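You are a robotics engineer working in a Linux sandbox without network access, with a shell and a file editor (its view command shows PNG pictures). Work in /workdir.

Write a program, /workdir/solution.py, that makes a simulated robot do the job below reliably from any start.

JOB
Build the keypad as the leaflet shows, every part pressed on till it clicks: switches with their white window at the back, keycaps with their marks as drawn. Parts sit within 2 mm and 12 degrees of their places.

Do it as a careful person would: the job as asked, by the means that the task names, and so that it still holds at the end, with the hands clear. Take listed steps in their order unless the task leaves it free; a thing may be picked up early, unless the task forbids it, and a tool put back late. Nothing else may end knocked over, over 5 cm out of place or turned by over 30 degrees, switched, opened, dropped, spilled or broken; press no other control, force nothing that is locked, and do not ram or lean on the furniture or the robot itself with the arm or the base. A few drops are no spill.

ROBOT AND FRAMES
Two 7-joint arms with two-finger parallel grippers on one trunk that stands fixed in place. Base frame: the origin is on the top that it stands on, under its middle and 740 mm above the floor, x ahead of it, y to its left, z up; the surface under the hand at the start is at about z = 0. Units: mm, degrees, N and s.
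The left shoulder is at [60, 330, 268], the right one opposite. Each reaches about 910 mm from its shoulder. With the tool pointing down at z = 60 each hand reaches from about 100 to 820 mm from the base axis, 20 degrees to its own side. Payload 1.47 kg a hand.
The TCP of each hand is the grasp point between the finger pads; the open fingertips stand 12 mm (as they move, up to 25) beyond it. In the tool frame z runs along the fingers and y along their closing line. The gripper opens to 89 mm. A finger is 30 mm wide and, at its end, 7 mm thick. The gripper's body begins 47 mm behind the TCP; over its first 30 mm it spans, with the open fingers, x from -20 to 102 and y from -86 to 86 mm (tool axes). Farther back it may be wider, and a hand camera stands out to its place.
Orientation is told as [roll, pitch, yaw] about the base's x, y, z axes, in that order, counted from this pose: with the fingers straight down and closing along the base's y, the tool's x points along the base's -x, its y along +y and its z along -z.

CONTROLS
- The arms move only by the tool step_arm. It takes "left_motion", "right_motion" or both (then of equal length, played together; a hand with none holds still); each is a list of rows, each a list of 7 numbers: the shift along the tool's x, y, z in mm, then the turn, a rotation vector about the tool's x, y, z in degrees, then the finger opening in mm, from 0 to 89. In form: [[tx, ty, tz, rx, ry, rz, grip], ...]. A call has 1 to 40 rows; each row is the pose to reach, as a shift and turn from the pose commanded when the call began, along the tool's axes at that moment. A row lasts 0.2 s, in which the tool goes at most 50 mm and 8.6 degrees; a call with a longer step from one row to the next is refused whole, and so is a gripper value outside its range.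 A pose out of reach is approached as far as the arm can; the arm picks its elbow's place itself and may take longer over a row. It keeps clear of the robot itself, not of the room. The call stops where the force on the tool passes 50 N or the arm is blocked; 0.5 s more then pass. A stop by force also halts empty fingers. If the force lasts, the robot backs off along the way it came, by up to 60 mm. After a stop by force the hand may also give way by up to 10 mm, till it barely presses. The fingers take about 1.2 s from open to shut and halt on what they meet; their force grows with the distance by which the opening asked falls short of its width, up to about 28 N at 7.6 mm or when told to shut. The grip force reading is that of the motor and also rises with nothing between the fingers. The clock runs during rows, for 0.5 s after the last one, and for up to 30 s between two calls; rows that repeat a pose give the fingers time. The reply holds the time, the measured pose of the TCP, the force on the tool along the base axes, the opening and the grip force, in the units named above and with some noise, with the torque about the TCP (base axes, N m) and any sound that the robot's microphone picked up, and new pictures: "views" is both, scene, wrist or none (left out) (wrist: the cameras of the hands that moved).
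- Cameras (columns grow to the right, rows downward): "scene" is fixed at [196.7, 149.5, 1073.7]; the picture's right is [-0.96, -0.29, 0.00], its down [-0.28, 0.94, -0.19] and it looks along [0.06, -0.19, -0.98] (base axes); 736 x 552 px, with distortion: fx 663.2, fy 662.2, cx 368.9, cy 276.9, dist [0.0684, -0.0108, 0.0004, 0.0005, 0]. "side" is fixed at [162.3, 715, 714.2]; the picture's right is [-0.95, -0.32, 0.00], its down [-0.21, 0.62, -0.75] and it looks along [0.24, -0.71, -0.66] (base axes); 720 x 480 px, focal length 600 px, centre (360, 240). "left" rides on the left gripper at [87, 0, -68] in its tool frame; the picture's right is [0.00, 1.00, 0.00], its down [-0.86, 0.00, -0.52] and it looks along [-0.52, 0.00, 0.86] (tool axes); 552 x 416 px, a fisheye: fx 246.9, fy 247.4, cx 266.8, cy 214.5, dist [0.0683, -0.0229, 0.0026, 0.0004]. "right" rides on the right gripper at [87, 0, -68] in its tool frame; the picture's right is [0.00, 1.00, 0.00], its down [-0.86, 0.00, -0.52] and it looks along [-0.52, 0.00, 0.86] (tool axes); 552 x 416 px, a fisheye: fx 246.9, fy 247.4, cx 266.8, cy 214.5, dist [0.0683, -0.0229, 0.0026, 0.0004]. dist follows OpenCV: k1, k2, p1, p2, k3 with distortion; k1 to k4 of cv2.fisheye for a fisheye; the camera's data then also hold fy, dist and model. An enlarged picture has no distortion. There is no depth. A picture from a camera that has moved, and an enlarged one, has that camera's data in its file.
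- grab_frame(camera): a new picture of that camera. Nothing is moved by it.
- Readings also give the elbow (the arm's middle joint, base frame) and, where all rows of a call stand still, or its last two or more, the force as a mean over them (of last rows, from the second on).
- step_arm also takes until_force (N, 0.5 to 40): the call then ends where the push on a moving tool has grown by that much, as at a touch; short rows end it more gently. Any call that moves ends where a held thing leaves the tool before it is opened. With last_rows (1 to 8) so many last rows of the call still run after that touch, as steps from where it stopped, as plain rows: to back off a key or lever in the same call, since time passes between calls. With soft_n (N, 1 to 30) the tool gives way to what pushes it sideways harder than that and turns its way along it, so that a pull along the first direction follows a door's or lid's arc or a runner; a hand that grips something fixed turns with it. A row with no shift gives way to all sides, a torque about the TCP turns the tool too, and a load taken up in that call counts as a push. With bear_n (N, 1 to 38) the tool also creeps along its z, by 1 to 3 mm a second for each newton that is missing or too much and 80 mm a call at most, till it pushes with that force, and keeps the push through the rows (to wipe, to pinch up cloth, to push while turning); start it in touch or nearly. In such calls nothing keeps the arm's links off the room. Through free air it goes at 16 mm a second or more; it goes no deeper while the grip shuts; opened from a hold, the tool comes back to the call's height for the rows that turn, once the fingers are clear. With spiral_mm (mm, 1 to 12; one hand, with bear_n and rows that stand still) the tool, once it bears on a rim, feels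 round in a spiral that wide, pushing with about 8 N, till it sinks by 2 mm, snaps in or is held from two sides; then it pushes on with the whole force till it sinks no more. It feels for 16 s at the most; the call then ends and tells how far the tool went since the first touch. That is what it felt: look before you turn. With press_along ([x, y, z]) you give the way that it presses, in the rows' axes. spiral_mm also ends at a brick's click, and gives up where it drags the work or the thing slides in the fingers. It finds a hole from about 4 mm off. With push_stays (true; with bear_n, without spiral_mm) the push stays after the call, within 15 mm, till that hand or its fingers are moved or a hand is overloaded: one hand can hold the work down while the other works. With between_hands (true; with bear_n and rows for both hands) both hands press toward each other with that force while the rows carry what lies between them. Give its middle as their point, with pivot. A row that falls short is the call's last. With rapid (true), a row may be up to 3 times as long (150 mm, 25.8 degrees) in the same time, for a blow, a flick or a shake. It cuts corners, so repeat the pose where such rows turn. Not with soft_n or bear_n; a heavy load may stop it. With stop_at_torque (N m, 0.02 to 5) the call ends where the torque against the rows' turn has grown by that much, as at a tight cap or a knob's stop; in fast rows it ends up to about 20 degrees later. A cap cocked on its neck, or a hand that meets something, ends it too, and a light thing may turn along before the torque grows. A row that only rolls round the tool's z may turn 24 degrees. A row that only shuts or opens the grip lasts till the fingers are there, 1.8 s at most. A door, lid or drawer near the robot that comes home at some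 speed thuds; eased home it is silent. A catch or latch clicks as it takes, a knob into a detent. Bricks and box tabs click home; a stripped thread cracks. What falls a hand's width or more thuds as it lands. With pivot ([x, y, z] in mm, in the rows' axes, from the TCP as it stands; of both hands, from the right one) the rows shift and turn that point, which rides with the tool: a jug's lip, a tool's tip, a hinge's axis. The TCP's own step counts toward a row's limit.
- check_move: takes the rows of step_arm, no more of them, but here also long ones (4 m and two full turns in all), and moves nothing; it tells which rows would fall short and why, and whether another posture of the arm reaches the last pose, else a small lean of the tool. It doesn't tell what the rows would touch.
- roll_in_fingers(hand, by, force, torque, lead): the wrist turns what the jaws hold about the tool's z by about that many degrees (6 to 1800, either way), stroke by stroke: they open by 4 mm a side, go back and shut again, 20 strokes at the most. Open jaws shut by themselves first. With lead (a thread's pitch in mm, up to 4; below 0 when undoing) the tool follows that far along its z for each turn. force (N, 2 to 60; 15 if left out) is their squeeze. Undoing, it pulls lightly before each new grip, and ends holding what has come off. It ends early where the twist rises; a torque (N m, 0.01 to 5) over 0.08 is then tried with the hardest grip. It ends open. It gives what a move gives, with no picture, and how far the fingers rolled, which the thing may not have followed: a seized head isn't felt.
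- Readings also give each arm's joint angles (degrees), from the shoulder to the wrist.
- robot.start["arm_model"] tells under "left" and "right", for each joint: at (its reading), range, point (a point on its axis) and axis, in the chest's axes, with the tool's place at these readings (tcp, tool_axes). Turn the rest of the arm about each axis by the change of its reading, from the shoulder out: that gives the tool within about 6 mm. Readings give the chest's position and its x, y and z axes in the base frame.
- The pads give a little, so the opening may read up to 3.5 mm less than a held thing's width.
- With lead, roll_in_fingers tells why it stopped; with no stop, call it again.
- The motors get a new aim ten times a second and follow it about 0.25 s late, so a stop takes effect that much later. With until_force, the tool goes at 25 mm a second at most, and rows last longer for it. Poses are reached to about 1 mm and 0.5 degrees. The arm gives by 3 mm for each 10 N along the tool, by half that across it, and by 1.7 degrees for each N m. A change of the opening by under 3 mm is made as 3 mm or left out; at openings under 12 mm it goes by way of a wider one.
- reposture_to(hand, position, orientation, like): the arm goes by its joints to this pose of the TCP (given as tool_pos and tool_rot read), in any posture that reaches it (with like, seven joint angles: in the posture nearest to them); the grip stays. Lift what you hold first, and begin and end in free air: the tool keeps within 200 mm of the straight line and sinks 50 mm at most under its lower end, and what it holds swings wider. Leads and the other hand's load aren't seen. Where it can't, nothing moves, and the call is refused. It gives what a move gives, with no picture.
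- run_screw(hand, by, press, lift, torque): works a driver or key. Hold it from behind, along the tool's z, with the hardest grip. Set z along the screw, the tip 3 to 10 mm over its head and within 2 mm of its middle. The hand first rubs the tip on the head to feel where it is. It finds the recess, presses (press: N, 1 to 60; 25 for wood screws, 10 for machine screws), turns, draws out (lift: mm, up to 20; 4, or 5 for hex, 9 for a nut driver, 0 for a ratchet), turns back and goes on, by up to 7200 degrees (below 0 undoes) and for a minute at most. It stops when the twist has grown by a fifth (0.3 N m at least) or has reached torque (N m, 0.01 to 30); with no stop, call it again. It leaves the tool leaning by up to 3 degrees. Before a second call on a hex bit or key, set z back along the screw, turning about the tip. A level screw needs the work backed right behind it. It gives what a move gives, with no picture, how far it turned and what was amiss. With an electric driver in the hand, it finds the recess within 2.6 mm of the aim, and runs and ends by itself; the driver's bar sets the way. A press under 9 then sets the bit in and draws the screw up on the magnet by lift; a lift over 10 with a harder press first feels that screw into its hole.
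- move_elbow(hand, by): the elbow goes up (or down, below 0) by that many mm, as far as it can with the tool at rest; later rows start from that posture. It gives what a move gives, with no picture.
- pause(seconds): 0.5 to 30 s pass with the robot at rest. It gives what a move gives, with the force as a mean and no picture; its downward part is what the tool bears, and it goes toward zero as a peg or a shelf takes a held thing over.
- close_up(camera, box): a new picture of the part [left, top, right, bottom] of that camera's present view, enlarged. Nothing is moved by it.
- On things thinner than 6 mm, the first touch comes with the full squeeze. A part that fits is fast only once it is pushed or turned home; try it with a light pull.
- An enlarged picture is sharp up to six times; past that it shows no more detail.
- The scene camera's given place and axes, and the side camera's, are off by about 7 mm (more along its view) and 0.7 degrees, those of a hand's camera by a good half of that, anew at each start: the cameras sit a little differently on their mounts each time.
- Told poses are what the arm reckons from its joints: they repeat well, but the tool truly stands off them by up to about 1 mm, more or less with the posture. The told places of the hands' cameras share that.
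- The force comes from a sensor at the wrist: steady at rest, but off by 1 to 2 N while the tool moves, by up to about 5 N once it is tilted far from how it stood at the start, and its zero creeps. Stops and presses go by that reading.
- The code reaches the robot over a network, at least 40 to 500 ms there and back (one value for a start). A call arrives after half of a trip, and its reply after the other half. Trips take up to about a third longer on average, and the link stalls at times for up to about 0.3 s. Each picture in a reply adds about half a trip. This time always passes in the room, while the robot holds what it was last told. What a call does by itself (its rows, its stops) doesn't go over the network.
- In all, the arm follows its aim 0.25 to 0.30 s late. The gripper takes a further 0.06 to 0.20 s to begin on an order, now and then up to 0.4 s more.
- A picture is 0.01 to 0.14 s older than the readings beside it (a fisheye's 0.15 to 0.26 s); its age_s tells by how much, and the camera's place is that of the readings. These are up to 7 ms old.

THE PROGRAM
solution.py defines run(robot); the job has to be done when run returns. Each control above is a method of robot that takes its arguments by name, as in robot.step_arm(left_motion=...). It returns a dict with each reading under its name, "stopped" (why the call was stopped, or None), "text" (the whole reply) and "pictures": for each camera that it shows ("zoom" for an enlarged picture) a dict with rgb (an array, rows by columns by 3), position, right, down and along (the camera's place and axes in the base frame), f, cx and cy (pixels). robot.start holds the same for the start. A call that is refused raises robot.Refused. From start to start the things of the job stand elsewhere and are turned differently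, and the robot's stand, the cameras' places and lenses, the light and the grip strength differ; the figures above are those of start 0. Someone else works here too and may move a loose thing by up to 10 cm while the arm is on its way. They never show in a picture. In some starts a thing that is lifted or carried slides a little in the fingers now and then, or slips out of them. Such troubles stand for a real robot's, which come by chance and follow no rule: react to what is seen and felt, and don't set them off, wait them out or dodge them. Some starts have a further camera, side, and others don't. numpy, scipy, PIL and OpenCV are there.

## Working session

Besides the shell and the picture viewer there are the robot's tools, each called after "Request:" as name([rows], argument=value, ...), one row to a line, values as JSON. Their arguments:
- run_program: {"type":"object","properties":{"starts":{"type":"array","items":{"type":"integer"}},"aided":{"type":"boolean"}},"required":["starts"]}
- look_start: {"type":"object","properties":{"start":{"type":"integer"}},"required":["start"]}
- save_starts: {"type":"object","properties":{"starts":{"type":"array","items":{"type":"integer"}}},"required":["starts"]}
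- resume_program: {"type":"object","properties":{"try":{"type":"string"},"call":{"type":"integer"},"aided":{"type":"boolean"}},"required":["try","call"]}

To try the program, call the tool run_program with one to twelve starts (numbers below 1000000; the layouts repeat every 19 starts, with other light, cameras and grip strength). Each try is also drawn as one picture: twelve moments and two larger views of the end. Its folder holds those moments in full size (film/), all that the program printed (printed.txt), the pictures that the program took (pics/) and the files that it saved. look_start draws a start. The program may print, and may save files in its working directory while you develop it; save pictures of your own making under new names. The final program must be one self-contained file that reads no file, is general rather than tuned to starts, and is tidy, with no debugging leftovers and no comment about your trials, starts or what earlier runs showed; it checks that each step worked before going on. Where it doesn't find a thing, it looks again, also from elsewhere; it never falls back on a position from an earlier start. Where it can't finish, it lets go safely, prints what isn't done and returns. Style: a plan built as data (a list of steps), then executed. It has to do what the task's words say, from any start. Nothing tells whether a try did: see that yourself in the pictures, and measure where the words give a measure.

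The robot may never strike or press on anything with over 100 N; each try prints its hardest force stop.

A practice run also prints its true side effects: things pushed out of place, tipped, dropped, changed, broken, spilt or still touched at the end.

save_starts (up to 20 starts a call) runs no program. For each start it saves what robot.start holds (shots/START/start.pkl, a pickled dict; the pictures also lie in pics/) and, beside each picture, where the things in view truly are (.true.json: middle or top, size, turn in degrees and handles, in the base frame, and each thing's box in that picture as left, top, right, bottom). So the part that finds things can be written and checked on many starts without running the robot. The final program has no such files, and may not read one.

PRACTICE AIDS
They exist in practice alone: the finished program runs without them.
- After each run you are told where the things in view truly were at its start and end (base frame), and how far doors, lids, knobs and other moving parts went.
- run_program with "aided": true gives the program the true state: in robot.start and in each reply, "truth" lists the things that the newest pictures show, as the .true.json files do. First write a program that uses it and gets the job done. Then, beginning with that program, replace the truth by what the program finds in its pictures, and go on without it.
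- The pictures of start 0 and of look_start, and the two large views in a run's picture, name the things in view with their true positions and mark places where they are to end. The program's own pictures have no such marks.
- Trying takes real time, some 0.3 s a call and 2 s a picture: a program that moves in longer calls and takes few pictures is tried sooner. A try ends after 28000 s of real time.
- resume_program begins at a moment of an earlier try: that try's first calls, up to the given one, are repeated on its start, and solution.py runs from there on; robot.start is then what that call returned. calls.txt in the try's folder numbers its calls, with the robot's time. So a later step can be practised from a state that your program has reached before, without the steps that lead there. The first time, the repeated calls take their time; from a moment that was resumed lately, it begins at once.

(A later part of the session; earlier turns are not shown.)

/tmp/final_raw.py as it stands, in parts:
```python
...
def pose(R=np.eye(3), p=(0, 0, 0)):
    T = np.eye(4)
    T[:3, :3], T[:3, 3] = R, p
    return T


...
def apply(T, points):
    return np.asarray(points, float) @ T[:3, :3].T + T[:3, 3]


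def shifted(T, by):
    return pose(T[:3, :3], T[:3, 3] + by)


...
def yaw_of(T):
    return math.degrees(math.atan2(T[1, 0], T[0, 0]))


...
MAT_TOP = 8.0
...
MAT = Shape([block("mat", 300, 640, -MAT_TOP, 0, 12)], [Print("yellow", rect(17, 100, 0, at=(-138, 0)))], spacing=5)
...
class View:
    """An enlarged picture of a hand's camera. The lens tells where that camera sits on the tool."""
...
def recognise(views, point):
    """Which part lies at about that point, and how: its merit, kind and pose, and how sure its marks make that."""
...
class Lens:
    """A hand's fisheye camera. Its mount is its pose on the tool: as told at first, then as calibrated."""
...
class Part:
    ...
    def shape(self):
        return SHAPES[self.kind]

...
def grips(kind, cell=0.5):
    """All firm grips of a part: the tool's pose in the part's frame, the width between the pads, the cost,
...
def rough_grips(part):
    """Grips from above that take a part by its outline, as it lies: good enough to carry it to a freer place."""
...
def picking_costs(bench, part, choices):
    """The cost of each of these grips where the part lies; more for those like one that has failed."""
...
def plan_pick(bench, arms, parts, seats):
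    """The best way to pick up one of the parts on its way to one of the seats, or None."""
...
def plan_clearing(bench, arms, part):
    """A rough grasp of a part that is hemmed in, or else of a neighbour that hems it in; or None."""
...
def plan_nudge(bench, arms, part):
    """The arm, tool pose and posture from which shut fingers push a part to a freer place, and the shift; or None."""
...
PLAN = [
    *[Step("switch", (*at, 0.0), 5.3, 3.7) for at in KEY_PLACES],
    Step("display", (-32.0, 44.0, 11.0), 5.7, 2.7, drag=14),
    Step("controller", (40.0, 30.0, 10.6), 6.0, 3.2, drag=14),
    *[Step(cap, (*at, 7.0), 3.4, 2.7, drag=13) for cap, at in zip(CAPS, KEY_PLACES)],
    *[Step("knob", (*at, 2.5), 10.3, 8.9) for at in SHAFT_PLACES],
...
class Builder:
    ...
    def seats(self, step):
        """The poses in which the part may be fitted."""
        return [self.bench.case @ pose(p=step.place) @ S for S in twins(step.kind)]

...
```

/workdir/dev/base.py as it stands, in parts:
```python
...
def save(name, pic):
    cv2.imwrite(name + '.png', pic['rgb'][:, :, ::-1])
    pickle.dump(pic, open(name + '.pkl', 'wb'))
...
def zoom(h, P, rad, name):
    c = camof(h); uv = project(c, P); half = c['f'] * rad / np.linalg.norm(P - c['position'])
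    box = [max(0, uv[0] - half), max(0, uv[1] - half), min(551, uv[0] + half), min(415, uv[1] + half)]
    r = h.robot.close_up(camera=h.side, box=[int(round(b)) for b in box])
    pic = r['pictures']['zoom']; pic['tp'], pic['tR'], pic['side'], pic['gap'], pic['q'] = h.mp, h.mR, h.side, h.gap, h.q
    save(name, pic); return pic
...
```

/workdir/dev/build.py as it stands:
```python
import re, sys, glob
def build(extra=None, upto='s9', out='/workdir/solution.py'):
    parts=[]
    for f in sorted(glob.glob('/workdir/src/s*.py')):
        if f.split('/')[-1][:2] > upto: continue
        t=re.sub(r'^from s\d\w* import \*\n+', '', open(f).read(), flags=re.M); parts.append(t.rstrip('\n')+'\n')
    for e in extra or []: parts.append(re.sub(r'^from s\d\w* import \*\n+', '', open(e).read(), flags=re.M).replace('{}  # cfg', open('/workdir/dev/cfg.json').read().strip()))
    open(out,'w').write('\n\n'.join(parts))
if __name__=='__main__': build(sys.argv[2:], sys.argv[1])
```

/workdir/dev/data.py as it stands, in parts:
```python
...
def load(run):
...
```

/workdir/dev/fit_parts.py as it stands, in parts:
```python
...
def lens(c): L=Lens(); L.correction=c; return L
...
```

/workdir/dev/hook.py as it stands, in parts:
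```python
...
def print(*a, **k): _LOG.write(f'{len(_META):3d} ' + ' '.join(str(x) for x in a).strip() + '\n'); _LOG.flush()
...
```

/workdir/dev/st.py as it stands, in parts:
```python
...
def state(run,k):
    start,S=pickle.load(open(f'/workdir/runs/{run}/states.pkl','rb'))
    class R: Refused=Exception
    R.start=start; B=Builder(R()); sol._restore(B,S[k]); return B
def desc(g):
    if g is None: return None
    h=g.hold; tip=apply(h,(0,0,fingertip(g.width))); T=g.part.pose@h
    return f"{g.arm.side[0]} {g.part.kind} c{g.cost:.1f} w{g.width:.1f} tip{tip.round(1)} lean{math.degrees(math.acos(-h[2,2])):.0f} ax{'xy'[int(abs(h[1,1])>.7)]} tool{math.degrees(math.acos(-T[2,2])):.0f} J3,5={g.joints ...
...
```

```bash
cd /workdir; cat src/s6_arm.py
```

```text
from s5_find import *

# ----------------------------------------------------------------------------------------------
# Keeping clear: obstacles are boxes, the robot is a set of balls and points
# ----------------------------------------------------------------------------------------------


class Box:
    """A box of that size round a middle, both along the axes of T."""

    def __init__(self, T, size, middle=(0, 0, 0)):
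        self.back, self.half = np.float32(inv(T @ pose(p=middle))), np.float32(size) / 2
        extent = np.abs(T[:3, :3]) @ self.half
        self.low, self.high = apply(T, middle) - extent, apply(T, middle) + extent

    def distances(self, columns):
        """Signed distances of points that are given as three rows of coordinates."""
        out = np.abs(self.back[:3, :3] @ columns + self.back[:3, 3:]) - self.half[:, None]
        return np.sqrt((np.maximum(out, 0) ** 2).sum(0)) + np.minimum(out.max(0), 0)

    def edge_points(self, point, reach):
        """Points 2 mm apart on those stretches of the edges that lie within reach of the point."""
        own, found = apply(self.back, point), [np.zeros((0, 3))]
        for axis, signs in itertools.product(range(3), itertools.product((-1, 1), repeat=2)):
            low, high = np.clip(own[axis] + np.array([-reach, reach]), -self.half[axis], self.half[axis])
            line = np.tile(np.insert(signs, axis, 0) * self.half, (2 + int((high - low) / 2), 1))
            line[:, axis] = np.linspace(low, high, len(line))
            found.append(line[np.linalg.norm(line - own, axis=1) < reach])
        return apply(inv(self.back), np.vstack(found))


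class Column(Box):
    """The upright cylinder within a box."""

    def distances(self, columns):
        x, y, z = self.back[:3, :3] @ columns + self.back[:3, 3:]
        return np.maximum(np.hypot(x, y) - self.half[0], np.abs(z) - self.half[2])


def span(x, y, z):
    """An upright box from its ranges."""
    ranges = np.array([x, y, z], float)
    return Box(pose(), np.ptp(ranges, axis=1), ranges.mean(1))


def boxes_of(solids, T):
    return [Box(T, np.ptp(s.corners, axis=0), (s.corners.min(0) + s.corners.max(0)) / 2) for s in solids]


def clearance(boxes, points, radii=0.0, most=60.0):
    """For each set of points (the last axis but one), the least room between their balls and the boxes."""
    columns = np.ascontiguousarray(points.reshape(-1, 3).T, np.float32)
    room, reach = np.full(columns.shape[1], np.inf, np.float32), np.max(radii) + most
    low, high = columns.min(1, initial=np.inf) - reach, columns.max(1, initial=-np.inf) + reach
    for box in boxes:
        if (box.low < high).all() and (box.high > low).all():
            near = np.flatnonzero(columns[2] < box.high[2] + reach)
            for axis in 0, 1:
                along = columns[axis, near]
                near = near[(along > box.low[axis] - reach) & (along < box.high[axis] + reach)]
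            room[near] = np.minimum(room[near], box.distances(columns[:, near]))
    return np.minimum((room.reshape(points.shape[:-1]) - radii).min(-1), most)


def finger_points(opening):
    """Points on the rims of both fingers' pads, plates and backs, in the tool frame; for one opening or many."""
    pad = [(0, 1.4), (4.5, 1.4), (9, 1.4), (12.2, 1.4), (13.8, 2.2), (14.6, 4), (14.6, 9), (14.6, 15)]
    plate = [(0, 0), (4, 0), (8, 0), (12.2, 0), (14.7, 1.2), (15.9, 3.7), (15.9, 8), (15.9, 13), (15.9, 19), (15.9, 28)]
    rim = [(x, 0, back) for x, back in pad] + [(x, y, back) for x, back in plate for y in (2, 6.9)]
    rim += [(x, 13.5, back) for x, back in ((0, 12), (4.5, 12), (8.5, 12), (8.5, 20), (8.5, 28))]
    mirrored = [(a * x, y, back, b) for x, y, back in rim for a in (-1, 1) for b in (-1, 1)]
    x, y, back, side = np.unique(mirrored, axis=0).T
    opening = np.asarray(opening, float)[..., None]
    return np.stack(np.broadcast_arrays(x, side * (opening / 2 + y), fingertip(opening) - back), -1)


def finger_room(points, widths, play):
    """For each set of points in the tool frame, their least distance from fingers that open from that width by play."""
    x, y, z = np.moveaxis(np.float32(points), -1, 0)
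    x, y, back = np.abs(x), np.abs(y) - np.float32(widths)[:, None] / 2, np.float32(fingertip(widths))[:, None] - z
    rooms = [np.hypot(np.maximum(np.hypot(np.maximum(x + r - wide / 2, 0), np.maximum(short + r - back, 0)) - r, 0),
                      np.maximum(np.maximum(inner - y, y - outer - play), 0))
             for wide, r, inner, outer, short in FINGER]
    return np.min(rooms, (0, 2), initial=np.inf)


def hand_balls(opening):
    """The gripper behind its fingers, with the camera: rows of x, y, z and radius in the tool frame."""
    wide = opening / 2
    balls = [(0, s * y, z, r) for s in (-1, 1)
             for y, z, r in ((wide + 10, -24, 17), (wide + 27, -38, 14), (0.65 * wide + 46, -48 - 0.4 * wide, 13),
                             (28, -68, 27), (22, -100, 33), (15, -140, 38), (42, -165, 18))]
    balls += [(-48, y, z, 11) for y in (-10, 10) for z in (-88, -118)]
    balls += [(0, 0, -66, 26), (0, 0, -180, 42), (95, 0, -83, 23), (68, 0, -104, 12), (48, 0, -118, 12)]
    return np.array(balls, float)


def placed(poses, points):
    """The points in each of the poses."""
    poses = np.asarray(poses)
    return points @ np.swapaxes(poses[..., :3, :3], -1, -2) + poses[..., None, :3, 3]


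# ----------------------------------------------------------------------------------------------
# The arms
# ----------------------------------------------------------------------------------------------

CRUISE = 85.0  # height of the hand's lowest point between places
REST = np.array([0.0, -20, 0, 95, 0, 105, 0])  # the hand high in front of its own shoulder
HIGH = np.array([25.0, -15, 0, 115, 0, 80])  # the first six joints with the hand high over the bench
POST = span((-70, 80), (-60, 60), (0, 1500))  # between the arms
LITTER = span((-1500, 1500), (-1500, 1500), (0, 30))  # where small things may lie unseen
STRAIGHT = 25.0  # the sixth joint's angle below which the wrist is nearly straight, or bent backward
ARM_ROOM = 10.0  # kept between an arm and the room
# Balls that cover an arm as it points straight up: link, place (ahead of, out from and above the shoulder), radius.
LINKS = np.array([(2, 0, -62, 0, 60), (2, 0, -55, 95, 60), (2, 0, 0, 130, 58), (3, 10, 0, 215, 58), (3, 52, 0, 293, 58),
                  (4, 52, 68, 293, 58), (4, 14, 68, 340, 58), (4, -25, 62, 392, 58), (4, -25, 0, 415, 58),
                  (5, -25, 5, 490, 54), (5, -25, 48, 560, 50), (5, -25, 48, 635, 54),
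                  (6, -25, -5, 635, 54), (6, -101, 0, 615, 54), (6, -101, 0, 675, 50)])
LOT = np.random.default_rng(0)


def above(T, extra=0.0):
    """T raised until the fingers and the hand clear what lies on the bench."""
    balls = np.vstack([hand_balls(40), [(0, 0, 10, 20)]])
    lowest = (apply(T, balls[:, :3])[:, 2] - balls[:, 3]).min()
    return shifted(T, Z * (max(0.0, CRUISE - lowest) + extra))


def between(start, end):
    """Postures a few degrees apart on the straight way from one to another."""
    return np.linspace(start, end, 3 + int(np.abs(end - start).max() / 6))[1:]


class Trouble(Exception):
    """A step could not be done as planned; the text says why."""


class Linkage:
    """The kinematics of one arm, counted from the posture with all joints at zero."""

    def __init__(self, start, side):
        model = start["arm_model"][side]
        chest = pose(np.array(start["chest axes"], float).T, start["chest position"])
        self.limits, self.tool = np.array(model["range"], float), tool_pose(start, side)
        self.points, self.axes = apply(chest, model["point"]), unit(np.array(model["axis"]) @ chest[:3, :3].T)
        self.tool, self.points, self.axes = self.forward(-np.array(model["at"], float))
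        self.shoulder = self.points[1]
        self.middles = self.shoulder + LINKS[:, 1:4] * (1, np.sign(self.shoulder[1]), 1)
        self.foot = Column(pose(p=self.shoulder * (1, 1, 0)), (116, 116, 660))

    def motions(self, joints):
        """How each link has moved from the zero posture."""
        steps = np.tile(np.eye(4), (7, 1, 1))
        steps[:, :3, :3] = [turn(axis, angle) for axis, angle in zip(self.axes, joints)]
        steps[:, :3, 3] = self.points - (steps[:, :3, :3] @ self.points[..., None])[..., 0]
        return np.array(list(itertools.accumulate(steps, np.matmul)))

    def forward(self, joints):
        """The tool's pose, and a point and the direction of each joint's axis."""
        links = self.motions(joints)
        axes = (links[:, :3, :3] @ self.axes[..., None])[..., 0]
        return links[-1] @ self.tool, placed(links, self.points[:, None])[:, 0], axes

    def spare(self, joints):
        """Degrees left to the nearest joint limit."""
        return np.minimum(joints - self.limits[:, 0], self.limits[:, 1] - joints).min(-1)

    def solve(self, T, joints):
        """The posture nearest to these joints that reaches T, or None."""
        joints = np.array(joints, float)
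        for _ in range(30):
            now, points, axes = self.forward(joints)
            miss = np.r_[T[:3, 3] - now[:3, 3], 200 * cv2.Rodrigues(T[:3, :3] @ now[:3, :3].T)[0].ravel()]
            if np.linalg.norm(miss) < 0.3:
                return joints if self.spare(joints) > 3 else None
            rates = np.radians(np.c_[np.cross(axes, now[:3, 3] - points), 200 * axes])
            change = rates @ np.linalg.solve(rates.T @ rates + 0.001 * np.eye(6), miss)
            joints += change * min(1.0, 20 / np.abs(change).max())
        return None

    def postures(self, T):
        """Postures that reach T, the plainest first: for each angle of the last joint the others follow."""
        last = np.arange(-168.0, 169.0, 4.0)
        hand = T[:3, :3] @ self.tool[:3, :3].T @ turns(self.axes[6], -last)
        span_ = apply(T @ inv(self.tool), self.points[6]) + hand @ (self.points[5] - self.points[6]) - self.shoulder
        length, line, across = np.linalg.norm(span_, axis=1), unit(span_), hand @ self.axes[5]
        bends = np.linspace(24.0, 181.0, 80)
        folded = self.points[3] - self.shoulder + turns(self.axes[3], bends) @ (self.points[5] - self.points[3])
        bend = np.interp(-length, -np.linalg.norm(folded, axis=1), bends, left=-90, right=270)
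        elbow = turns(self.axes[3], bend)
        own_line = unit(self.points[3] - self.shoulder + elbow @ (self.points[5] - self.points[3]))
        own_forearm = elbow @ self.axes[4]
        lean, skew = (own_line * own_forearm).sum(1), (line * across).sum(1)
        fixed = lean[:, None] * (line - skew[:, None] * across) / (1 - skew[:, None] ** 2 + 1e-9)
        free = 1 - (fixed ** 2).sum(1)
        found = []
        for side, back in itertools.product((1, -1), (1, -1)):
            forearm = fixed + side * np.sqrt(np.abs(free))[:, None] * unit(np.cross(line, across))
            upper = frames(line, forearm) @ np.swapaxes(frames(own_line, own_forearm), 1, 2)
            wrist = np.swapaxes(upper @ elbow, 1, 2) @ hand
            first = np.arctan2(back * upper[:, 1, 2], back * upper[:, 0, 2])
            third = np.arctan2(back * upper[:, 2, 1], -back * upper[:, 2, 0])
            angles = np.c_[first, back * np.arccos(np.clip(upper[:, 2, 2], -1, 1)), third, np.zeros(len(last)),
                           np.arctan2(-wrist[:, 0, 1], wrist[:, 1, 1]), np.arctan2(-wrist[:, 2, 0], wrist[:, 2, 2]),
                           np.zeros(len(last))]
            joints = np.degrees(angles) * np.round(self.axes[:, 1] + self.axes[:, 2])
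            joints[:, 3], joints[:, 6] = bend, last
            found.append(joints[(free > 0) & (self.spare(joints) > 6) & (np.abs(joints[:, 0]) < 135)])
        found = np.vstack(found)
        return found[np.argsort(self.awkwardness(found))]

    def awkwardness(self, joints):
        """Grows as the elbow swings out, the wrist turns over and a joint nears its limit."""
        return np.abs(joints[..., 2]) + 0.3 * np.abs(joints[..., 4]) + 3 * np.maximum(15 - self.spare(joints), 0)

    def risk(self, joints):
        """The awkwardness, and more if the way to that posture leads through a straight wrist."""
        return self.awkwardness(joints) + 75 * (joints[5] < STRAIGHT)

    def balls(self, joints, opening):
        """Balls that cover the arm and the hand: their middles and radii."""
        links = self.motions(joints)
        hand = np.vstack([hand_balls(opening), [(0, s * (opening / 2 + 4), 8, 22) for s in (-1, 1)]])
        middles = placed(links[LINKS[:, 0] - 1], self.middles[:, None])[:, 0]
        return np.vstack([middles, apply(links[-1] @ self.tool, hand[:, :3])]), np.r_[LINKS[:, 4], hand[:, 3]]


def tool_pose(reading, side):
    R = Rotation.from_euler("xyz", reading[side + "_tool_rot"], degrees=True).as_matrix()
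    return pose(R @ DOWN, reading[side + "_tool_pos"])


class Lens:
    """A hand's fisheye camera. Its mount is its pose on the tool: as told at first, then as calibrated."""

    def __init__(self, picture, tool):
        axes = Rotation.from_matrix(np.array([picture["right"], picture["down"], picture["along"]], float).T)
        self.mount = inv(tool) @ pose(axes.as_matrix(), picture["position"])
        self.f, self.dist = np.array([picture["f"], picture["fy"]]), picture["dist"]
        self.middle, self.size = np.array([picture["cx"], picture["cy"]]), np.array(picture["rgb"].shape[1::-1])
        self.mat_colour = None

    def window(self, tool, point, radius):
        """The box of the fisheye picture that holds a ball round that point."""
        q = apply(inv(tool @ self.mount), point)
        angle = math.atan2(math.hypot(q[0], q[1]), q[2])
        bent = angle * (1 + sum(k * angle ** (2 * n + 2) for n, k in enumerate(self.dist)))
        half = np.clip(self.f[0] * radius / np.linalg.norm(q), 12, self.size[1] / 2 - 1)
        middle = np.clip(self.middle + self.f * bent * unit(q[:2]), half, self.size - 1 - half)
        return [int(round(v)) for v in (*(middle - half), *(middle + half))]


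class Arm:
    """One arm with its gripper and camera."""

    def __init__(self, robot, side, room):
        self.robot, self.side, self.room, self.other = robot, side, room, None
        self.linkage = Linkage(robot.start, side)
        self.read(robot.start)
        self.lens = Lens(robot.start.get("pictures", robot.start)[side], self.tool)
        self.aim, self.opening, self.clicks = self.tool, min(self.gap, 89.0), 0
        self.held = None  # the part between the fingers, posed in the tool frame
        self.trail, self.dead_ends = [], []  # the postures on its last way; tool poses to which it found none

    def read(self, reply):
        self.tool, self.joints = tool_pose(reply, self.side), np.array(reply[self.side + "_joint angles"], float)
        self.force = np.array(reply.get(self.side + "_mean force", reply[self.side + "_force"]), float)
        self.gap = float(reply[self.side + "_finger_gap"])

    def took(self, reply, aim):
        """Takes in a move's reply; true if the move ran to its end."""
        self.read(reply)
        self.clicks += bool(re.search(r"heard.*(snap|click)", reply["text"]))
        self.aim = self.tool if reply["stopped"] or aim is None else aim
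        if self.held and (f"({self.side} hand): the held thing left" in reply["text"] or self.gap < 1):
            kind, self.held = self.held.kind, None
            self.room.falls.append(self.tool[:3, 3])
            raise Trouble(f"the {kind} slipped out of the {self.side} hand")
        return not reply["stopped"]

    def follow(self, poses, **options):
        rows = [[*twist_between(self.aim, T).tolist(), float(self.opening)] for T in poses]
        return self.took(self.robot.step_arm(**{self.side + "_motion": rows}, **options), poses[-1])

    def move(self, T, step=30.0, rest=1, **options):
        """Goes straight to T, by that many mm a row; true if nothing stopped it."""
        start, way = self.aim, twist_between(self.aim, T)
        count = min(40 - rest, max(1, math.ceil(max(np.linalg.norm(way[:3]) / step, np.linalg.norm(way[3:]) / 7))))
        return self.follow([twisted(start, way * (k + 1) / count) for k in range(count)] + [T] * rest, **options)

    def reach(self, T, rest=1):
        """Goes straight to T through what should be free air."""
        if not self.move(T, rest=rest):
            raise Trouble(f"the {self.side} hand was stopped at {self.tool[:3, 3].round()}")

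    def settle(self, T, within=0.3, tries=5):
        """Comes as near to T as the joints' steps allow."""
        for _ in range(tries):
            miss = T[:3, 3] - self.tool[:3, 3]
            if np.linalg.norm(miss @ T[:3, :3] * (1, 1, 0.7)) < within:
                return
            self.move(pose(T[:3, :3], self.aim[:3, 3] + miss * (0.6 if np.linalg.norm(miss) < 1 else 1.0)))

    def bear(self, along, newtons, rows, **options):
        """Pushes in that direction with so many newtons, for that many rows."""
        motion = {self.side + "_motion": [[0.0] * 6 + [float(self.opening)]] * rows}
        along = (along @ self.tool[:3, :3]).tolist()
        self.took(self.robot.step_arm(**motion, bear_n=newtons, press_along=along, **options), None)

    def set_fingers(self, opening):
        self.opening = opening
        self.follow([self.aim])

    def look(self, point, radius, blockers=()):
        """An enlarged picture of the ball round that point."""
        picture = self.robot.close_up(camera=self.side, box=self.lens.window(self.tool, point, radius))
        return View(picture["pictures"]["zoom"], self.tool, self.lens, [(hand_shape(self.gap), self.tool), *blockers])

    def room_at(self, postures, opening, boxes, beside, fingers=True):
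        """The least room that these postures leave to the boxes, and to the other arm in the posture beside."""
        middles, radii = zip(*[self.linkage.balls(joints, opening) for joints in postures])
        count = None if fingers else -2
        middles, radii = np.array(middles)[:, :count], radii[0][:count]
        others, sizes = self.other.linkage.balls(beside, self.other.gap)
        gaps = np.linalg.norm(middles[:, :, None] - others[:count], axis=-1) - radii[:, None] - sizes[:count]
        return min(clearance(boxes + [self.other.linkage.foot], middles, radii).min(), gaps.min() - 5,
                   clearance([self.linkage.foot], middles[:, 10:], radii[10:]).min() - 5)

    def posture_for(self, T, opening, plain=False, beside=REST):
        """A posture that reaches T, and above it, with room to spare; or None.

        A plain one has its elbow up, and the straight way to it from high over the bench is open."""
        walls, postures = self.room.walls(), self.linkage.postures(T)
        if plain:
            postures = postures[(np.abs(postures[:, [0, 2, 4]]) < (100, 35, 110)).all(1)]
        for joints in sorted(postures[:48:3], key=self.linkage.risk):
            middles, radii = self.linkage.balls(joints, opening)
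            if min(self.room_at([joints], opening, walls, beside, fingers=False),
                   clearance(self.room.things(), middles[:len(LINKS)], radii[:len(LINKS)])) > ARM_ROOM:
                raised = self.linkage.solve(above(T), joints)
                if raised is not None and self.room_at([raised], opening, walls, beside, fingers=False) > ARM_ROOM:
                    way = between(np.r_[HIGH, raised[6]], raised)
                    if not plain or self.room_at(way, opening, [POST, LITTER], beside, fingers=False) > ARM_ROOM:
                        return joints
        return None

    def reaches(self, T, joints, beside):
        """Whether a posture near these joints reaches T, and above it, with room to spare."""
        postures = [self.linkage.solve(goal, joints) for goal in (T, above(T))]
        boxes = self.room.walls() + self.room.things()
        return all(p is not None for p in postures) and self.room_at(postures, self.opening, boxes, beside) > ARM_ROOM

    def route(self, start, end, refusals, at_least):
        """Postures, the last of them end, between which the joints can go straight; or None.

        If the straight way is barred, clear paths grow from both ends toward postures drawn by lot until they meet."""
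        boxes, beside = self.room.walls() + self.room.things() + [LITTER], self.other.joints
        least = min(ARM_ROOM, self.room_at([start, end], self.gap, boxes, beside)) - 3

        def clear(a, b):
            return self.room_at(between(a, b), self.gap, boxes, beside) > least

        if least < at_least:
            return None
        if refusals < 2 and clear(start, end):
            return [end]
        high, trees = np.r_[HIGH, (start[6] + end[6]) / 2], ([[start]], [[end]])
        vias = [np.r_[HIGH, angle] for angle in (high[6], start[6], end[6]) if refusals < 4]
        vias += [high + LOT.uniform() ** 0.5 * (near - high) + LOT.normal(0, LOT.uniform(5, 25), 7)
                 for near in ((start + end) / 2, start, end) * 50]
        for via in (via for via in vias if self.linkage.spare(via) > 3):
            paths = [min(tree, key=lambda path: np.abs(path[-1] - via).sum() + 40 * len(path)) for tree in trees]
            joined = [clear(path[-1], via) for path in paths]
            if all(joined):
                return paths[0][1:] + [via] + paths[1][::-1]
            for tree, path in itertools.compress(zip(trees, paths), joined):
                tree.append(path + [via])
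        return None

    def pieces(self, start, end, careful):
        """Postures that cut a swing into pieces in which the tool keeps near a line.

        Where the wrist straightens or turns over they are short, so that the robot has no other way to choose."""
        careful = careful or max(abs(start[4]), abs(end[4])) > 100 or self.linkage.spare(end) < 12
        longest = 11 if min(start[5], end[5]) < STRAIGHT else 25 if careful else 360
        least = math.ceil(np.abs(end - start).max() / longest + 0.01)
        for count in range(least, least + 8):
            postures = np.linspace(start, end, 2 * count + 1)
            places = np.array([self.linkage.forward(joints)[0][:3, 3] for joints in postures])
            first, halfway, last = places[:-1:2], places[1::2], places[2::2]
            if (np.linalg.norm((first + last) / 2 - halfway, axis=1).max() < 120
                    and (np.minimum(first, last) - halfway)[:, 2].max() < 25):
                break
        return postures[2::2]

    def swing(self, end, careful):
        """Moves the joints straight to that posture. False if the robot finds no way, or takes another posture."""
        for joints in self.pieces(self.joints, end, careful):
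            T = self.linkage.forward(joints)[0]
            angles = Rotation.from_matrix(T[:3, :3] @ DOWN).as_euler("xyz", degrees=True)
            before = self.joints  # dev
            try:
                reply = self.robot.reposture_to(hand=self.side, position=T[:3, 3].tolist(),
                                                orientation=angles.tolist(), like=joints.tolist())
            except self.robot.Refused:
                print("    refused", self.side, before.round(), joints.round())  # dev
                return False
            if not self.took(reply, T):
                raise Trouble(f"the {self.side} arm was stopped on its way: {reply['stopped']}")
            if np.abs(self.joints - joints).max() > 20: print("    deviates", self.side, before.round(), joints.round(), self.joints.round())  # dev
            if np.abs(self.joints - joints)[3:].max() > 45:
                return False
        return True

    def rise(self, extra=0.0):
        T = above(self.aim, extra)
        if T[2, 3] > self.aim[2, 3] + 3:
            self.move(T, rest=0)

    def retreat(self):
        """Goes back the way that it last came."""
        trail, self.trail = self.trail, []
        for posture in reversed(trail):
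            if not self.swing(posture, True):
                break

    def travel(self, T, joints):
        """Goes through free air to T in about that posture, or to above T if T is low."""
        self.rise()
        refusals = 0
        for attempt, extra in enumerate((0, 60, 130, 0, 60, 0)):
            if attempt == 3:
                self.retreat()
            start = self.linkage.solve(above(self.aim, extra), self.joints) if extra else self.joints
            end = self.linkage.solve(above(T, extra), joints)
            stops = None if start is None or end is None else self.route(start, end, refusals, 3 if extra else -np.inf)
            if stops:
                self.rise(extra)
                trail, self.trail = [self.joints, *stops], []
                if all(self.swing(posture, refusals > 0) for posture in stops):
                    self.trail = trail
                    if extra:
                        self.reach(above(T), rest=0)
                    return
                refusals += 1
        self.dead_ends.append(T)
        raise Trouble(f"the {self.side} arm finds no clear way to {T[:3, 3].round()}")

    def misgivings(self, T):
        """How often the arm has failed to get to about that pose."""
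        return sum(distance < 110 and angle < 40 for distance, angle in (apart(T, other) for other in self.dead_ends))

    @property
    def parked(self):
        return np.abs(REST - self.joints).max() < 3

    def park(self):
        """Gets out of the other arm's way."""
        if not self.parked:
            self.travel(self.linkage.forward(REST)[0], REST)

    def go(self, T, joints, alone=True):
        """Comes to rest at T. If it is to be alone there, the other arm makes way first."""
        if alone:
            self.other.park()
        self.travel(T, joints)
        self.reach(T)

    def look_from(self, places, point, radius, blockers=()):
        """Pictures of the ball round that point from those of the places that it can get to."""
        views = []
        for place in filter(None, places):
            try:
                self.opening = self.opening if self.held else 89.0
                self.go(*place)
                views.append(self.look(point, radius, blockers))
            except Trouble as trouble:
                print(f"A view is left out: {trouble}.")
        return views

    def vantage(self, point, eyes, near, yaws=None, tilts=(0, 25, -20), radius=10.0):
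        """Of the tool poses that put the camera at one of the eyes, the one closest to near, and its posture.

        The view stays free of the fingers for radius degrees round the point."""
        yaws = yaw_of(near) + 180 + np.arange(0, 360, 45) if yaws is None else yaws
        choices = []
        for yaw, tilt in itertools.product(yaws, tilts):
            R = turn(Z, yaw) @ DOWN @ turn(Y, tilt)
            for eye in eyes:
                T = pose(R, eye - R @ self.lens.mount[:3, 3])
                right, down, along = apply(inv(T @ self.lens.mount), point)
                if abs(right) < 0.6 * along and radius - 46 < math.degrees(math.atan2(down, along)) < 12 - radius:
                    distance, angle = apart(T, near)
                    choices.append((distance + 2 * angle + abs(tilt) + 400 * self.misgivings(T), len(choices), T))
        for _, _, T in sorted(choices):
            joints = self.posture_for(T, 89.0, plain=True) if above(T)[2, 3] < T[2, 3] + 25 else None
            if joints is not None:
                return T, joints
        return None

    def vantages_round(self, point, start=0.0, distance=205.0):
        """Up to three places that show the point from different sides."""
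        ways = [turn(Z, start + a) @ turn(Y, b) @ Z for b in (30, 15, 42) for a in range(0, 360, 45)]
        places, used = [], []
        for count, alike, farther in [(8, 0.76, 0)] * 3 + [(16, 0.88, 0)] * 2 + [(24, 0.88, 50)] * 2:
            eyes = [point + (distance + farther) * way for way in ways[:count] if all(way @ u < alike for u in used)]
            found = self.vantage(point, eyes, places[-1][0] if places else self.tool) if len(places) < 3 else None
            if found:
                places.append(found)
                used.append(unit((found[0] @ self.lens.mount)[:3, 3] - point))
        return places
```

```bash
cd /workdir; cat runs/052_start145/printed.txt | head -40; ls runs/052_start145/pics | sed -n '295,320p'; cat dev/st.py; cat dev/t_ho.py; cat dev/fake.py | head -80; python - <<'E'
from PIL import Image
import glob
F=[glob.glob(f'/workdir/runs/052_start145/pics/{k}_*.png')[0] for k in (153,154,155)]
W=Image.new('RGB',(1500,500))
for i,f in enumerate(F): W.paste(Image.open(f).convert('RGB').resize((500,500)),(500*i,0))
W.save('/workdir/dev/v.png')
E
```

```text
Trouble: the switch slipped out of the right hand.
Trouble: the switch isn't as it was.
Trouble: the right arm finds no clear way to [329. -66. 169.].
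A view is left out: the switch slipped out of the left hand.
Trouble: no switch can be gripped.
Trouble: no switch can be gripped.
Trouble: no switch can be gripped.
Trouble: no switch can be gripped.
Trouble: no switch can be gripped.
Trouble: no switch can be gripped.
Trouble: no switch can be gripped.
Trouble: no switch can be gripped.
Not done: the switch at -13, -41 mm from the case's middle.
Not done: the display at -32, 44 mm from the case's middle.
Not done: the controller at 40, 30 mm from the case's middle.
Not done: the red cap at -51, 2 mm from the case's middle.
Not done: the white cap at -32, 2 mm from the case's middle.
Not done: the blue cap at -13, 2 mm from the case's middle.
Not done: the yellow cap at -51, -41 mm from the case's middle.
Not done: the grey cap at -32, -41 mm from the case's middle.
Not done: the green cap at -13, -41 mm from the case's middle.
Not done: the knob at 24, -34 mm from the case's middle.
Not done: the knob at 54, -34 mm from the case's middle.
429_zoom.json
429_zoom.png
432_zoom.json
432_zoom.png
436_zoom.json
436_zoom.png
441_zoom.json
441_zoom.png
444_zoom.json
444_zoom.png
447_zoom.json
447_zoom.png
451_zoom.json
451_zoom.png
454_zoom.json
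454_zoom.png
457_zoom.json
457_zoom.png
461_zoom.json
461_zoom.png
465_zoom.json
465_zoom.png
469_zoom.json
469_zoom.png
472_zoom.json
472_zoom.png
import sys, os, pickle, importlib.util
os.makedirs('/tmp/w',exist_ok=True); os.chdir('/tmp/w'); sys.path.insert(0,'/workdir/dev')
from build import build
build(['/workdir/dev/hook.py'],out='/tmp/w/sol.py'); sys.path.insert(0,'/tmp/w')
import sol, builtins
from sol import *
sol.print=builtins.print; print=builtins.print; sol._CFG.clear()
def state(run,k):
    start,S=pickle.load(open(f'/workdir/runs/{run}/states.pkl','rb'))
    class R: Refused=Exception
    R.start=start; B=Builder(R()); sol._restore(B,S[k]); return B
def desc(g):
    if g is None: return None
    h=g.hold; tip=apply(h,(0,0,fingertip(g.width))); T=g.part.pose@h
    return f"{g.arm.side[0]} {g.part.kind} c{g.cost:.1f} w{g.width:.1f} tip{tip.round(1)} lean{math.degrees(math.acos(-h[2,2])):.0f} ax{'xy'[int(abs(h[1,1])>.7)]} tool{math.degrees(math.acos(-T[2,2])):.0f} J3,5={g.joints[2]:.0f},{g.joints[4]:.0f}"
if __name__=='__main__':
    B=state(sys.argv[1],int(sys.argv[2])); s=B.todo[0]; P=[p for p in B.bench.loose if p.kind==s.kind]
    print([(p.centre.round(),round(tilt_of(p.pose))) for p in P]); print(desc(plan_pick(B.bench,B.arms,P,B.seats(s)[::2]))); print(desc(plan_clearing(B.bench,B.arms,P[0])))
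from fake import *
for yaw in 0,90,180,270:
    B,F=faked('041_start12',3); b=B.bench; L,R=B.arms
    b.loose=[p for p in b.loose if p.kind!='switch']
    def put(a,q,gap):
        a.joints=np.array(q,float); a.tool=a.aim=a.linkage.forward(a.joints)[0]; a.gap=a.opening=gap
    put(R,REST,60); put(L,[11.4, 9.9, 0.3, 151.8, 101.3, 86.4, -72.3],13.5)
    L.held=Part('switch',pose(turn(Z,yaw),(-0.9,0,25.3)))
    m=plan_handover(b,L,B.seats(PLAN[5])[::2])
    if not m: print(yaw,None); continue
    T,j,g=m; print(yaw,'giver',j.round(),T[:3,3].round(),'taker',g.joints.round())
    put(L,j,13.5); R.gap=R.opening=g.width+6
    goal=g.part.pose@g.hold
    asides = sorted([goal @ pose(p=(0, y, -75)) for y in (-50, 50)], key=lambda T: -T[2, 3])+[goal @ pose(p=-75 * Z)]
    print([R.reaches(T,g.joints,L.joints) for T in asides])
    first = next((T for T in asides if R.reaches(T, g.joints, L.joints)), goal @ pose(p=-45 * Z))
    F.calls=[]; R.go(first,g.joints,alone=False)
    for c in F.calls:
        mm,r=R.linkage.balls(c[2],R.gap); print('   ',c[0],c[2],round(float(clearance(b.walls(),mm,r))),R.linkage.forward(c[2])[0][:3,3].round())
from st import *
class Fake:
    class Refused(Exception): pass
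    def __init__(s,B): s.B=B; s.calls=[]; s.arms={a.side:a for a in B.arms}
    def reply(s,side,joints,gap):
        a=s.arms[side]; T=a.linkage.forward(joints)[0]
        return {side+'_tool_pos':T[:3,3],side+'_tool_rot':Rotation.from_matrix(T[:3,:3]@DOWN).as_euler('xyz',degrees=True),side+'_joint angles':joints,side+'_force':[0,0,0],side+'_finger_gap':gap,'text':'','stopped':None,'time_s':0}
    def reposture_to(s,hand,position,orientation,like):
        s.calls.append(('rep',hand,np.round(like))); return s.reply(hand,np.array(like),s.arms[hand].gap)
    def step_arm(s,left_motion=None,right_motion=None,**k):
        side='left' if left_motion else 'right'; a=s.arms[side]; j=a.joints
        for r in left_motion or right_motion:
            n=a.linkage.solve(twisted(a.aim,np.array(r[:6])),j)
            if n is None: s.calls.append(('short',side,np.round(j))); break
            j=n
        s.calls.append(('step',side,np.round(j))); return s.reply(side,j,r[6])
def faked(run,k):
    B=state(run,k); F=Fake(B)
    for a in B.arms: a.robot=F
    sol.Arm.look=lambda self,*a: self.tool
    return B,FTraceback (most recent call last):
  File "<stdin>", line 3, in <module>
IndexError: list index out of range
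```

View /workdir/dev/v.png

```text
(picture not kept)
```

```bash
cd /workdir; cat dev/hook.py; sed -n 1,60p src/s4_view.py; python - <<'E'
from PIL import Image
import glob
A=sorted(glob.glob('/workdir/runs/052_start145/pics/*zoom.png'),key=lambda f:int(f.split('/')[-1].split('_')[0]))
F=A[153:156]; print(F)
W=Image.new('RGB',(1500,500))
for i,f in enumerate(F): W.paste(Image.open(f).convert('RGB').resize((500,500)),(500*i,0))
W.save('/workdir/dev/v.png')
E
cat dev/rr.py | head -40; nproc
```

```text
import threading as _th, os as _os
def _dog(seconds):
    t = _th.Timer(seconds, lambda: _os._exit(3)); t.daemon = True; t.start(); return t
np.set_printoptions(suppress=True, linewidth=250, precision=2)
import pickle, time, traceback, sys, json, os
_CFG = {}  # cfg
_CFG = dict(_CFG, **_CFG.get(os.getcwd().split('start')[-1], {}))
_run, _look, _META, _STATES, _CALLS = run, Arm.look, [], [], [0]
def _spy(self, point, radius, blockers=()):
    v = _look(self, point, radius, blockers)
    _META.append(dict(side=self.side, f=v.f, cx=v.middle[0] + .5, cy=v.middle[1] + .5, tool=v.tool, gap=self.gap, mount=self.lens.mount.copy(), mat=self.lens.mat_colour,
                      point=point, radius=radius, by=sys._getframe(1).f_code.co_name, held=self.held and (self.held.kind, self.held.pose.copy()), case=self.room.case))
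    return v
Arm.look = _spy
_took = Arm.took
def _spy2(self, reply, aim):
    odd = [l for l in reply['text'].splitlines() if not re.match(r'stops so far|(left|right)_|(left|right) joints allow|time_s|chest|heard: snap$|head pan|pictures?|$', l)]
    if odd or reply['stopped']: print('REPLY', self.side, round(reply['time_s']), odd, reply[self.side + '_joint angles'] if 'blocked' in str(odd) else '')
    _CALLS[1:] = [reply['time_s']]
    return _took(self, reply, aim)
Arm.took = _spy2
_LOG = open('log.txt', 'w')
def print(*a, **k): _LOG.write(f'{len(_META):3d} ' + ' '.join(str(x) for x in a).strip() + '\n'); _LOG.flush()
class _Robot:
    def __init__(s, robot, start): s.robot, s.start, s.Refused = robot, start, robot.Refused
    def __getattr__(s, k):
        def call(**a):
            r = getattr(s.robot, k)(**a); _CALLS[0] += 1; return r
        return call
def _state(B):
    b = dict(B.bench.__dict__); b['fixtures'] = [B.bench.fixtures.get(k) for k in FIXTURES]; b['cloths'] = [c.__dict__ for c in b['cloths']]
    for k in 'loose', 'fitted': b[k] = [p.__dict__ for p in b[k]]
    arms = [dict({k: v for k, v in a.__dict__.items() if k not in ('robot', 'room', 'other', 'linkage', 'lens', 'held')}, lens=a.lens.__dict__, held=a.held and a.held.__dict__) for a in B.arms]
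    return copy.deepcopy(dict(bench=b, arms=arms, todo=[PLAN.index(s) for s in B.todo], surveys=B.surveys))
def _restore(B, S):
    b = copy.deepcopy(S['bench']); b['fixtures'] = {k: T for k, T in zip(FIXTURES, b['fixtures']) if T is not None}
    def box(d): x = Box.__new__(Box); x.__dict__.update(d); return x
    b['cloths'] = [box(d) for d in b['cloths']]
    for k in 'loose', 'fitted': b[k] = [Part(**d) for d in b[k]]
    B.bench.__dict__.update(b); B.todo = [PLAN[k] for k in S['todo']]; B.surveys = S['surveys']
    for a, d in zip(B.arms, copy.deepcopy(S['arms'])):
        a.lens.__dict__.update(d.pop('lens')); h = d.pop('held'); a.held = h and Part(**h); a.__dict__.update(d)
def _wrap(name):
    f = getattr(Builder, name)
    def g(self, *a):
        _STATES.append(dict(_state(self), at=name, call=_CALLS[0], pic=len(_META))); print('STATE', len(_STATES) - 1, name, 'call', _CALLS[0], 't', _CALLS[1:])
        return f(self, *a)
    setattr(Builder, name, g)
for _n in 'take_stock', 'pick_one', 'insert': _wrap(_n)
_fit, _N = Builder.fit, [0]
class _Enough(BaseException): pass
def _fit2(self, step):
    _fit(self, step); _N[0] += 1
    if _N[0] >= _CFG.get('steps', 99): raise _Enough
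Builder.fit = _fit2
_insert, _RNG, _DROPPED = Builder.insert, np.random.default_rng(int('0' + ''.join(c for c in os.getcwd() if c.isdigit()))), set()
def _insert2(self, step, arm, seat, joints):
    if step.kind in _CFG.get('dropat', {}) and (step.kind, step.place) not in _DROPPED:
        _DROPPED.add((step.kind, step.place)); T = self.bench.case @ pose(p=_CFG['dropat'][step.kind]) @ pose((inv(self.bench.case) @ seat)[:3, :3]) @ inv(arm.held.pose)
        arm.go(T, joints); kind, arm.held = arm.held.kind, None; arm.set_fingers(arm.gap + 6)
        self.bench.falls.append(arm.tool[:3, 3]); raise Trouble(f'TEST let go of the {kind}')
    if (step.kind, step.place) not in _DROPPED and _RNG.uniform() < _CFG.get('drop', 0):
        _DROPPED.add((step.kind, step.place))
        arm.go(above(seat @ inv(arm.held.pose), 10), joints); to = (self.bench.case[:3, 3] - seat[:3, 3]) * _RNG.uniform(0, .8) + _RNG.normal(0, 10, 3)
        arm.reach(shifted(arm.aim, to * (1, 1, 0))); kind, arm.held = arm.held.kind, None; arm.set_fingers(arm.gap + 20)
        self.bench.falls.append(arm.tool[:3, 3]); raise Trouble(f'TEST let go of the {kind}')
    _DROPPED.add((step.kind, step.place))
    return _insert(self, step, arm, seat, joints)
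Builder.insert = _insert2
_mh = Builder.measure_held
def _mh2(self, arm):
    by, key = sys._getframe(1).f_code.co_name, ('any', len(self.todo))
    if by in ('fetch', 'hand_over') and key not in _DROPPED and _RNG.uniform() < _CFG.get('dropany', 0) * (3 if by == 'hand_over' else 1):
        _DROPPED.add(key)
        if by == 'fetch': arm.reach(shifted(arm.aim, (self.bench.case[:3, 3] - arm.aim[:3, 3]) * (1, 1, 0) * _RNG.uniform(0, .35)))
        kind, arm.held = arm.held.kind, None; arm.set_fingers(arm.gap + 20)
        self.bench.falls.append(arm.tool[:3, 3]); raise Trouble(f'TEST let go of the {kind} in {by} at {arm.tool[:3, 3].round()}')
    return _mh(self, arm)
Builder.measure_held = _mh2
_init = Builder.__init__
def _init2(self, robot):
    _init(self, robot)
    if _CFG.get('only'): self.todo = [PLAN[k] for k in _CFG['only']]
    if _CFG.get('resume'):
        S = pickle.load(open(f"/workdir/runs/{_CFG['resume'][0]}/states.pkl", 'rb'))[1][_CFG['resume'][1]]; _restore(self, S); _CALLS[0] = S['call']
        if S['at'] != 'take_stock': self.take_stock = lambda: self.__dict__.pop('take_stock')
Builder.__init__ = _init2
def run(robot):
    _dog(_CFG.get('dog', 4200))
    if _CFG.get('probe'): return exec(open('/workdir/dev/probe.py').read(), dict(globals(), robot=robot))
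    start = pickle.load(open(f"/workdir/runs/{_CFG['resume'][0]}/states.pkl", 'rb'))[0] if _CFG.get('resume') else dict(robot.start)
    try: _run(_Robot(robot, start))
    except _Enough: print('Enough built')
    except BaseException: _LOG.write(traceback.format_exc()); raise
    finally:
        pickle.dump(_META, open('meta.pkl', 'wb')); pickle.dump((start, _STATES), open('states.pkl', 'wb')); _LOG.close()
        L = open('log.txt').readlines()
        for l in [l for l in L if 'Trouble' in l][:4] + [l for l in L if re.search('Not done|built|Error', l)][:1]: sys.stdout.write(l[:90].rstrip() + '\n')
from s2_shape import *

# ----------------------------------------------------------------------------------------------
# Pictures, and fitting a shape's edges to them
# ----------------------------------------------------------------------------------------------


# Each colour as seen against the mat: the logs of red/green, blue/green and brightness, and its
# spread in saturation, hue and brightness.
COLOURS = {
    "mat": (0.0, -0.01, 0.0, 0.045, 0.025, 0.18), "table": (-0.37, 0.02, -0.42, 0.05, 0.045, 0.25),
    "cloth": (0.44, -0.49, -0.55, 0.15, 0.06, 0.35), "white": (-0.06, 0.13, 0.35, 0.07, 0.04, 0.27),
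    "pale": (-0.03, 0.07, 0.0, 0.09, 0.04, 0.4), "steel": (-0.07, 0.18, 0.05, 0.08, 0.04, 0.4),
    "grey": (-0.05, 0.12, -0.28, 0.07, 0.035, 0.3), "black": (-0.03, 0.12, -0.95, 0.1, 0.05, 0.35),
    "red": (0.9, -0.01, -0.5, 0.24, 0.09, 0.35), "blue": (-0.44, 0.66, -0.3, 0.15, 0.06, 0.35),
    "green": (-0.8, -0.4, -0.53, 0.14, 0.1, 0.35), "yellow": (0.1, -1.2, -0.08, 0.27, 0.06, 0.35),
    "gold": (0.17, -0.62, -0.36, 0.18, 0.05, 0.4), "purple": (0.27, 0.72, -0.27, 0.26, 0.08, 0.3),
}
HUES = list(COLOURS)


def tones(image):
    image = image + 0.07
    return np.log(np.stack([image[..., 0] / image[..., 1], image[..., 2] / image[..., 1], image.mean(-1)], -1))


def likeness(image):
    """How like each of the colours a balanced picture's pixels are; the likeliest gets 1."""
    table = np.array(list(COLOURS.values()), np.float32)
    outward = unit(table[:, :2] - np.float32([-0.1, 0.27]))
    u, v, w = np.moveaxis(tones(image)[..., None, :] - table[:, :3], -1, 0)
    far = (((u * outward[:, 0] + v * outward[:, 1]) / table[:, 3]) ** 2
           + ((v * outward[:, 0] - u * outward[:, 1]) / table[:, 4]) ** 2 + (w / table[:, 5]) ** 2)
    likely = (1 + far / 5) ** -4 / table[:, 3:].prod(1)
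    return np.sqrt(likely / likely.max(-1, keepdims=True))


class View:
    """An enlarged picture of a hand's camera. The lens tells where that camera sits on the tool."""

    def __init__(self, picture, tool, lens, blockers=()):
        self.rgb, self.f = picture["rgb"], picture["f"]
        self.middle = np.array([picture["cx"], picture["cy"]]) - 0.5
        self.tool, self.lens = tool, lens
        self.blockers = list(blockers)  # (shape, pose) of what may stand in the way
        self.floor = 0.12 * np.percentile(self.rgb[::4, ::4], 90) + 4
        self.blurred = {}

    @property
    def camera(self):
        return self.tool @ self.lens.mount

    def pixels(self, points):
        q = apply(inv(self.camera), points)
        return q[..., :2] / np.maximum(q[..., 2:], 1.0) * self.f + self.middle

    def rays(self, pixels):
        flat = (np.asarray(pixels, float) - self.middle) / self.f
        return np.concatenate([flat, np.ones_like(flat[..., :1])], -1) @ self.camera[:3, :3].T

['/workdir/runs/052_start145/pics/797_zoom.png', '/workdir/runs/052_start145/pics/800_zoom.png', '/workdir/runs/052_start145/pics/811_zoom.png']
from data import *
from s9_build import *
def runviews(run):
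    M=pickle.load(open(run+'/meta.pkl','rb')); F=sorted(glob.glob(run+'/pics/*zoom.png'),key=lambda f:int(f.split('/')[-1].split('_')[0]))
    def get(k):   # k = number in the log (1-based count of pictures taken)
        m=M[k-1]; l=Lens.__new__(Lens); l.mount=m['mount']; l.mat_colour=m['mat']
        v=View(dict(rgb=np.ascontiguousarray(cv2.imread(F[k-1])[...,::-1]),f=m['f'],cx=m['cx'],cy=m['cy']),m['tool'],l,[(hand_shape(m['gap']),m['tool'])]); v.meta=m; return v
    return M,get
if __name__=='__main__':
    run=sorted(glob.glob('/workdir/runs/'+sys.argv[1]+'*'))[0]; M,get=runviews(run); ks=[int(a) for a in sys.argv[2:]]; ims=[]
    for k in ks:
        v=get(k); m=v.meta; it=[(SHAPES[m['held'][0]],v.tool@m['held'][1])] if m['held'] and m['by']=='measure_held' else []
        ims.append(overlay(v,it))
    mont(ims,min(4,len(ks)),380,False,labels=[f"{k} {M[k-1]['side']} {M[k-1]['by']}" for k in ks])
2
```

View /workdir/dev/v.png

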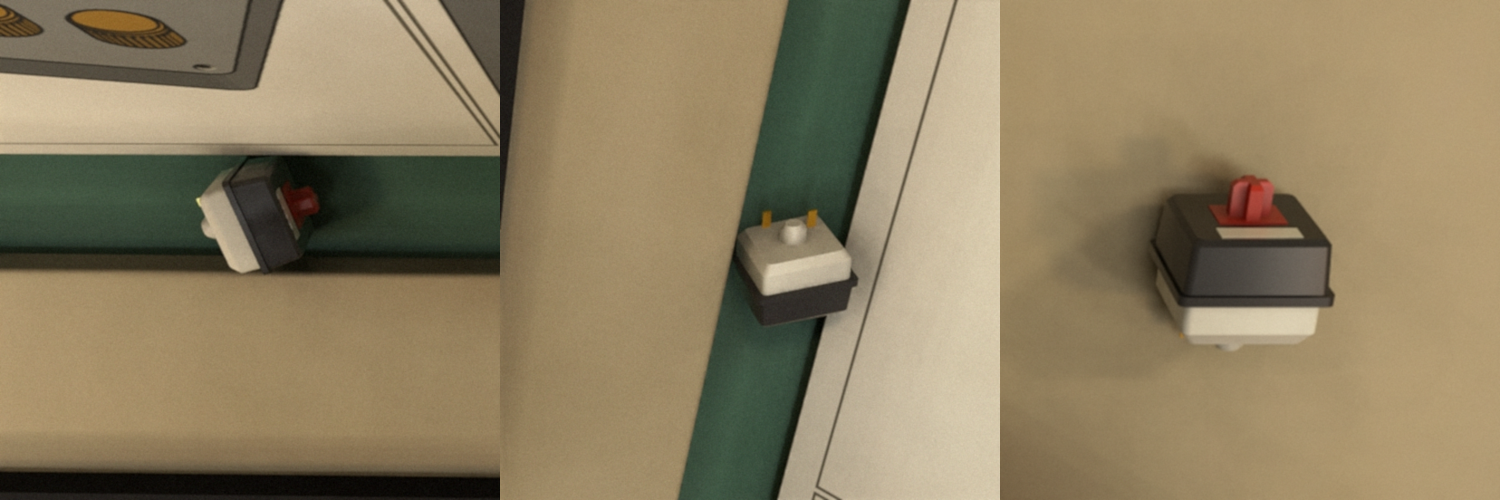

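```bash
cd /workdir/dev; cat > t_gap.py <<'E'
from st import *
import glob, json, time
B=state('041_start12',6); b=B.bench
print(b.far, b.fixtures[MAT][:3,3], yaw_of(b.fixtures[MAT]), MAT.corners.max(0), MAT_TOP)
views=[]
for n in 797,800:
    j=json.load(open(f'/workdir/runs/052_start145/pics/{n}_zoom.json'))
    l=Lens.__new__(Lens); l.mount=np.eye(4); l.mat_colour=B.arms[0].lens.mat_colour
    T=pose(Rotation.from_matrix(np.array([j['right'],j['down'],j['along']]).T).as_matrix(),j['position'])
    views.append(View(dict(rgb=np.ascontiguousarray(cv2.imread(f'/workdir/runs/052_start145/pics/{n}_zoom.png')[...,::-1]),f=j['f'],cx=j['cx'],cy=j['cy']),T,l))
r=recognise(views,np.array([520,186,8.])); print(r)
T=r[2]; p=Part('switch',T); T=shifted(T,np.array([520,186,8.])-p.centre); p.pose=T
pickle.dump(T,open('/tmp/w/gapT.pkl','wb'))
b.loose=[q for q in b.loose if q.kind!='switch']+[p]
print(apply(T,p.shape.corners).min(0),apply(T,p.shape.corners).max(0))
print(desc(plan_pick(b,B.arms,[p],B.seats(PLAN[5])[::2])))
ch=rough_grips(p); c=picking_costs(b,p,ch); print(len(ch),np.isfinite(c).sum())
print(desc(plan_clearing(b,B.arms,p))); print(plan_nudge(b,B.arms,p))
ch=grips('switch'); c=picking_costs(b,p,ch); print(len(ch),np.isfinite(c).sum())
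E
time python t_gap.py
```

```text
532.5 [360.1   10.14   8.  ] 0.004205933586161969 [150. 320.   0.] 8.0
(np.float64(0.6474752123726566), 'switch', array([[  0.97,   0.06,   0.24, 519.24],
       [  0.25,  -0.14,  -0.96, 188.02],
       [ -0.02,   0.99,  -0.15,  11.71],
       [  0.  ,   0.  ,   0.  ,   1.  ]]), np.float64(0.02710498434292974))
[511.76 176.63   0.15] [528.2  196.25  16.05]
None
5203 0
None
None
8860 6
real	0m7.270s
user	0m8.297s
sys	0m0.312s
```

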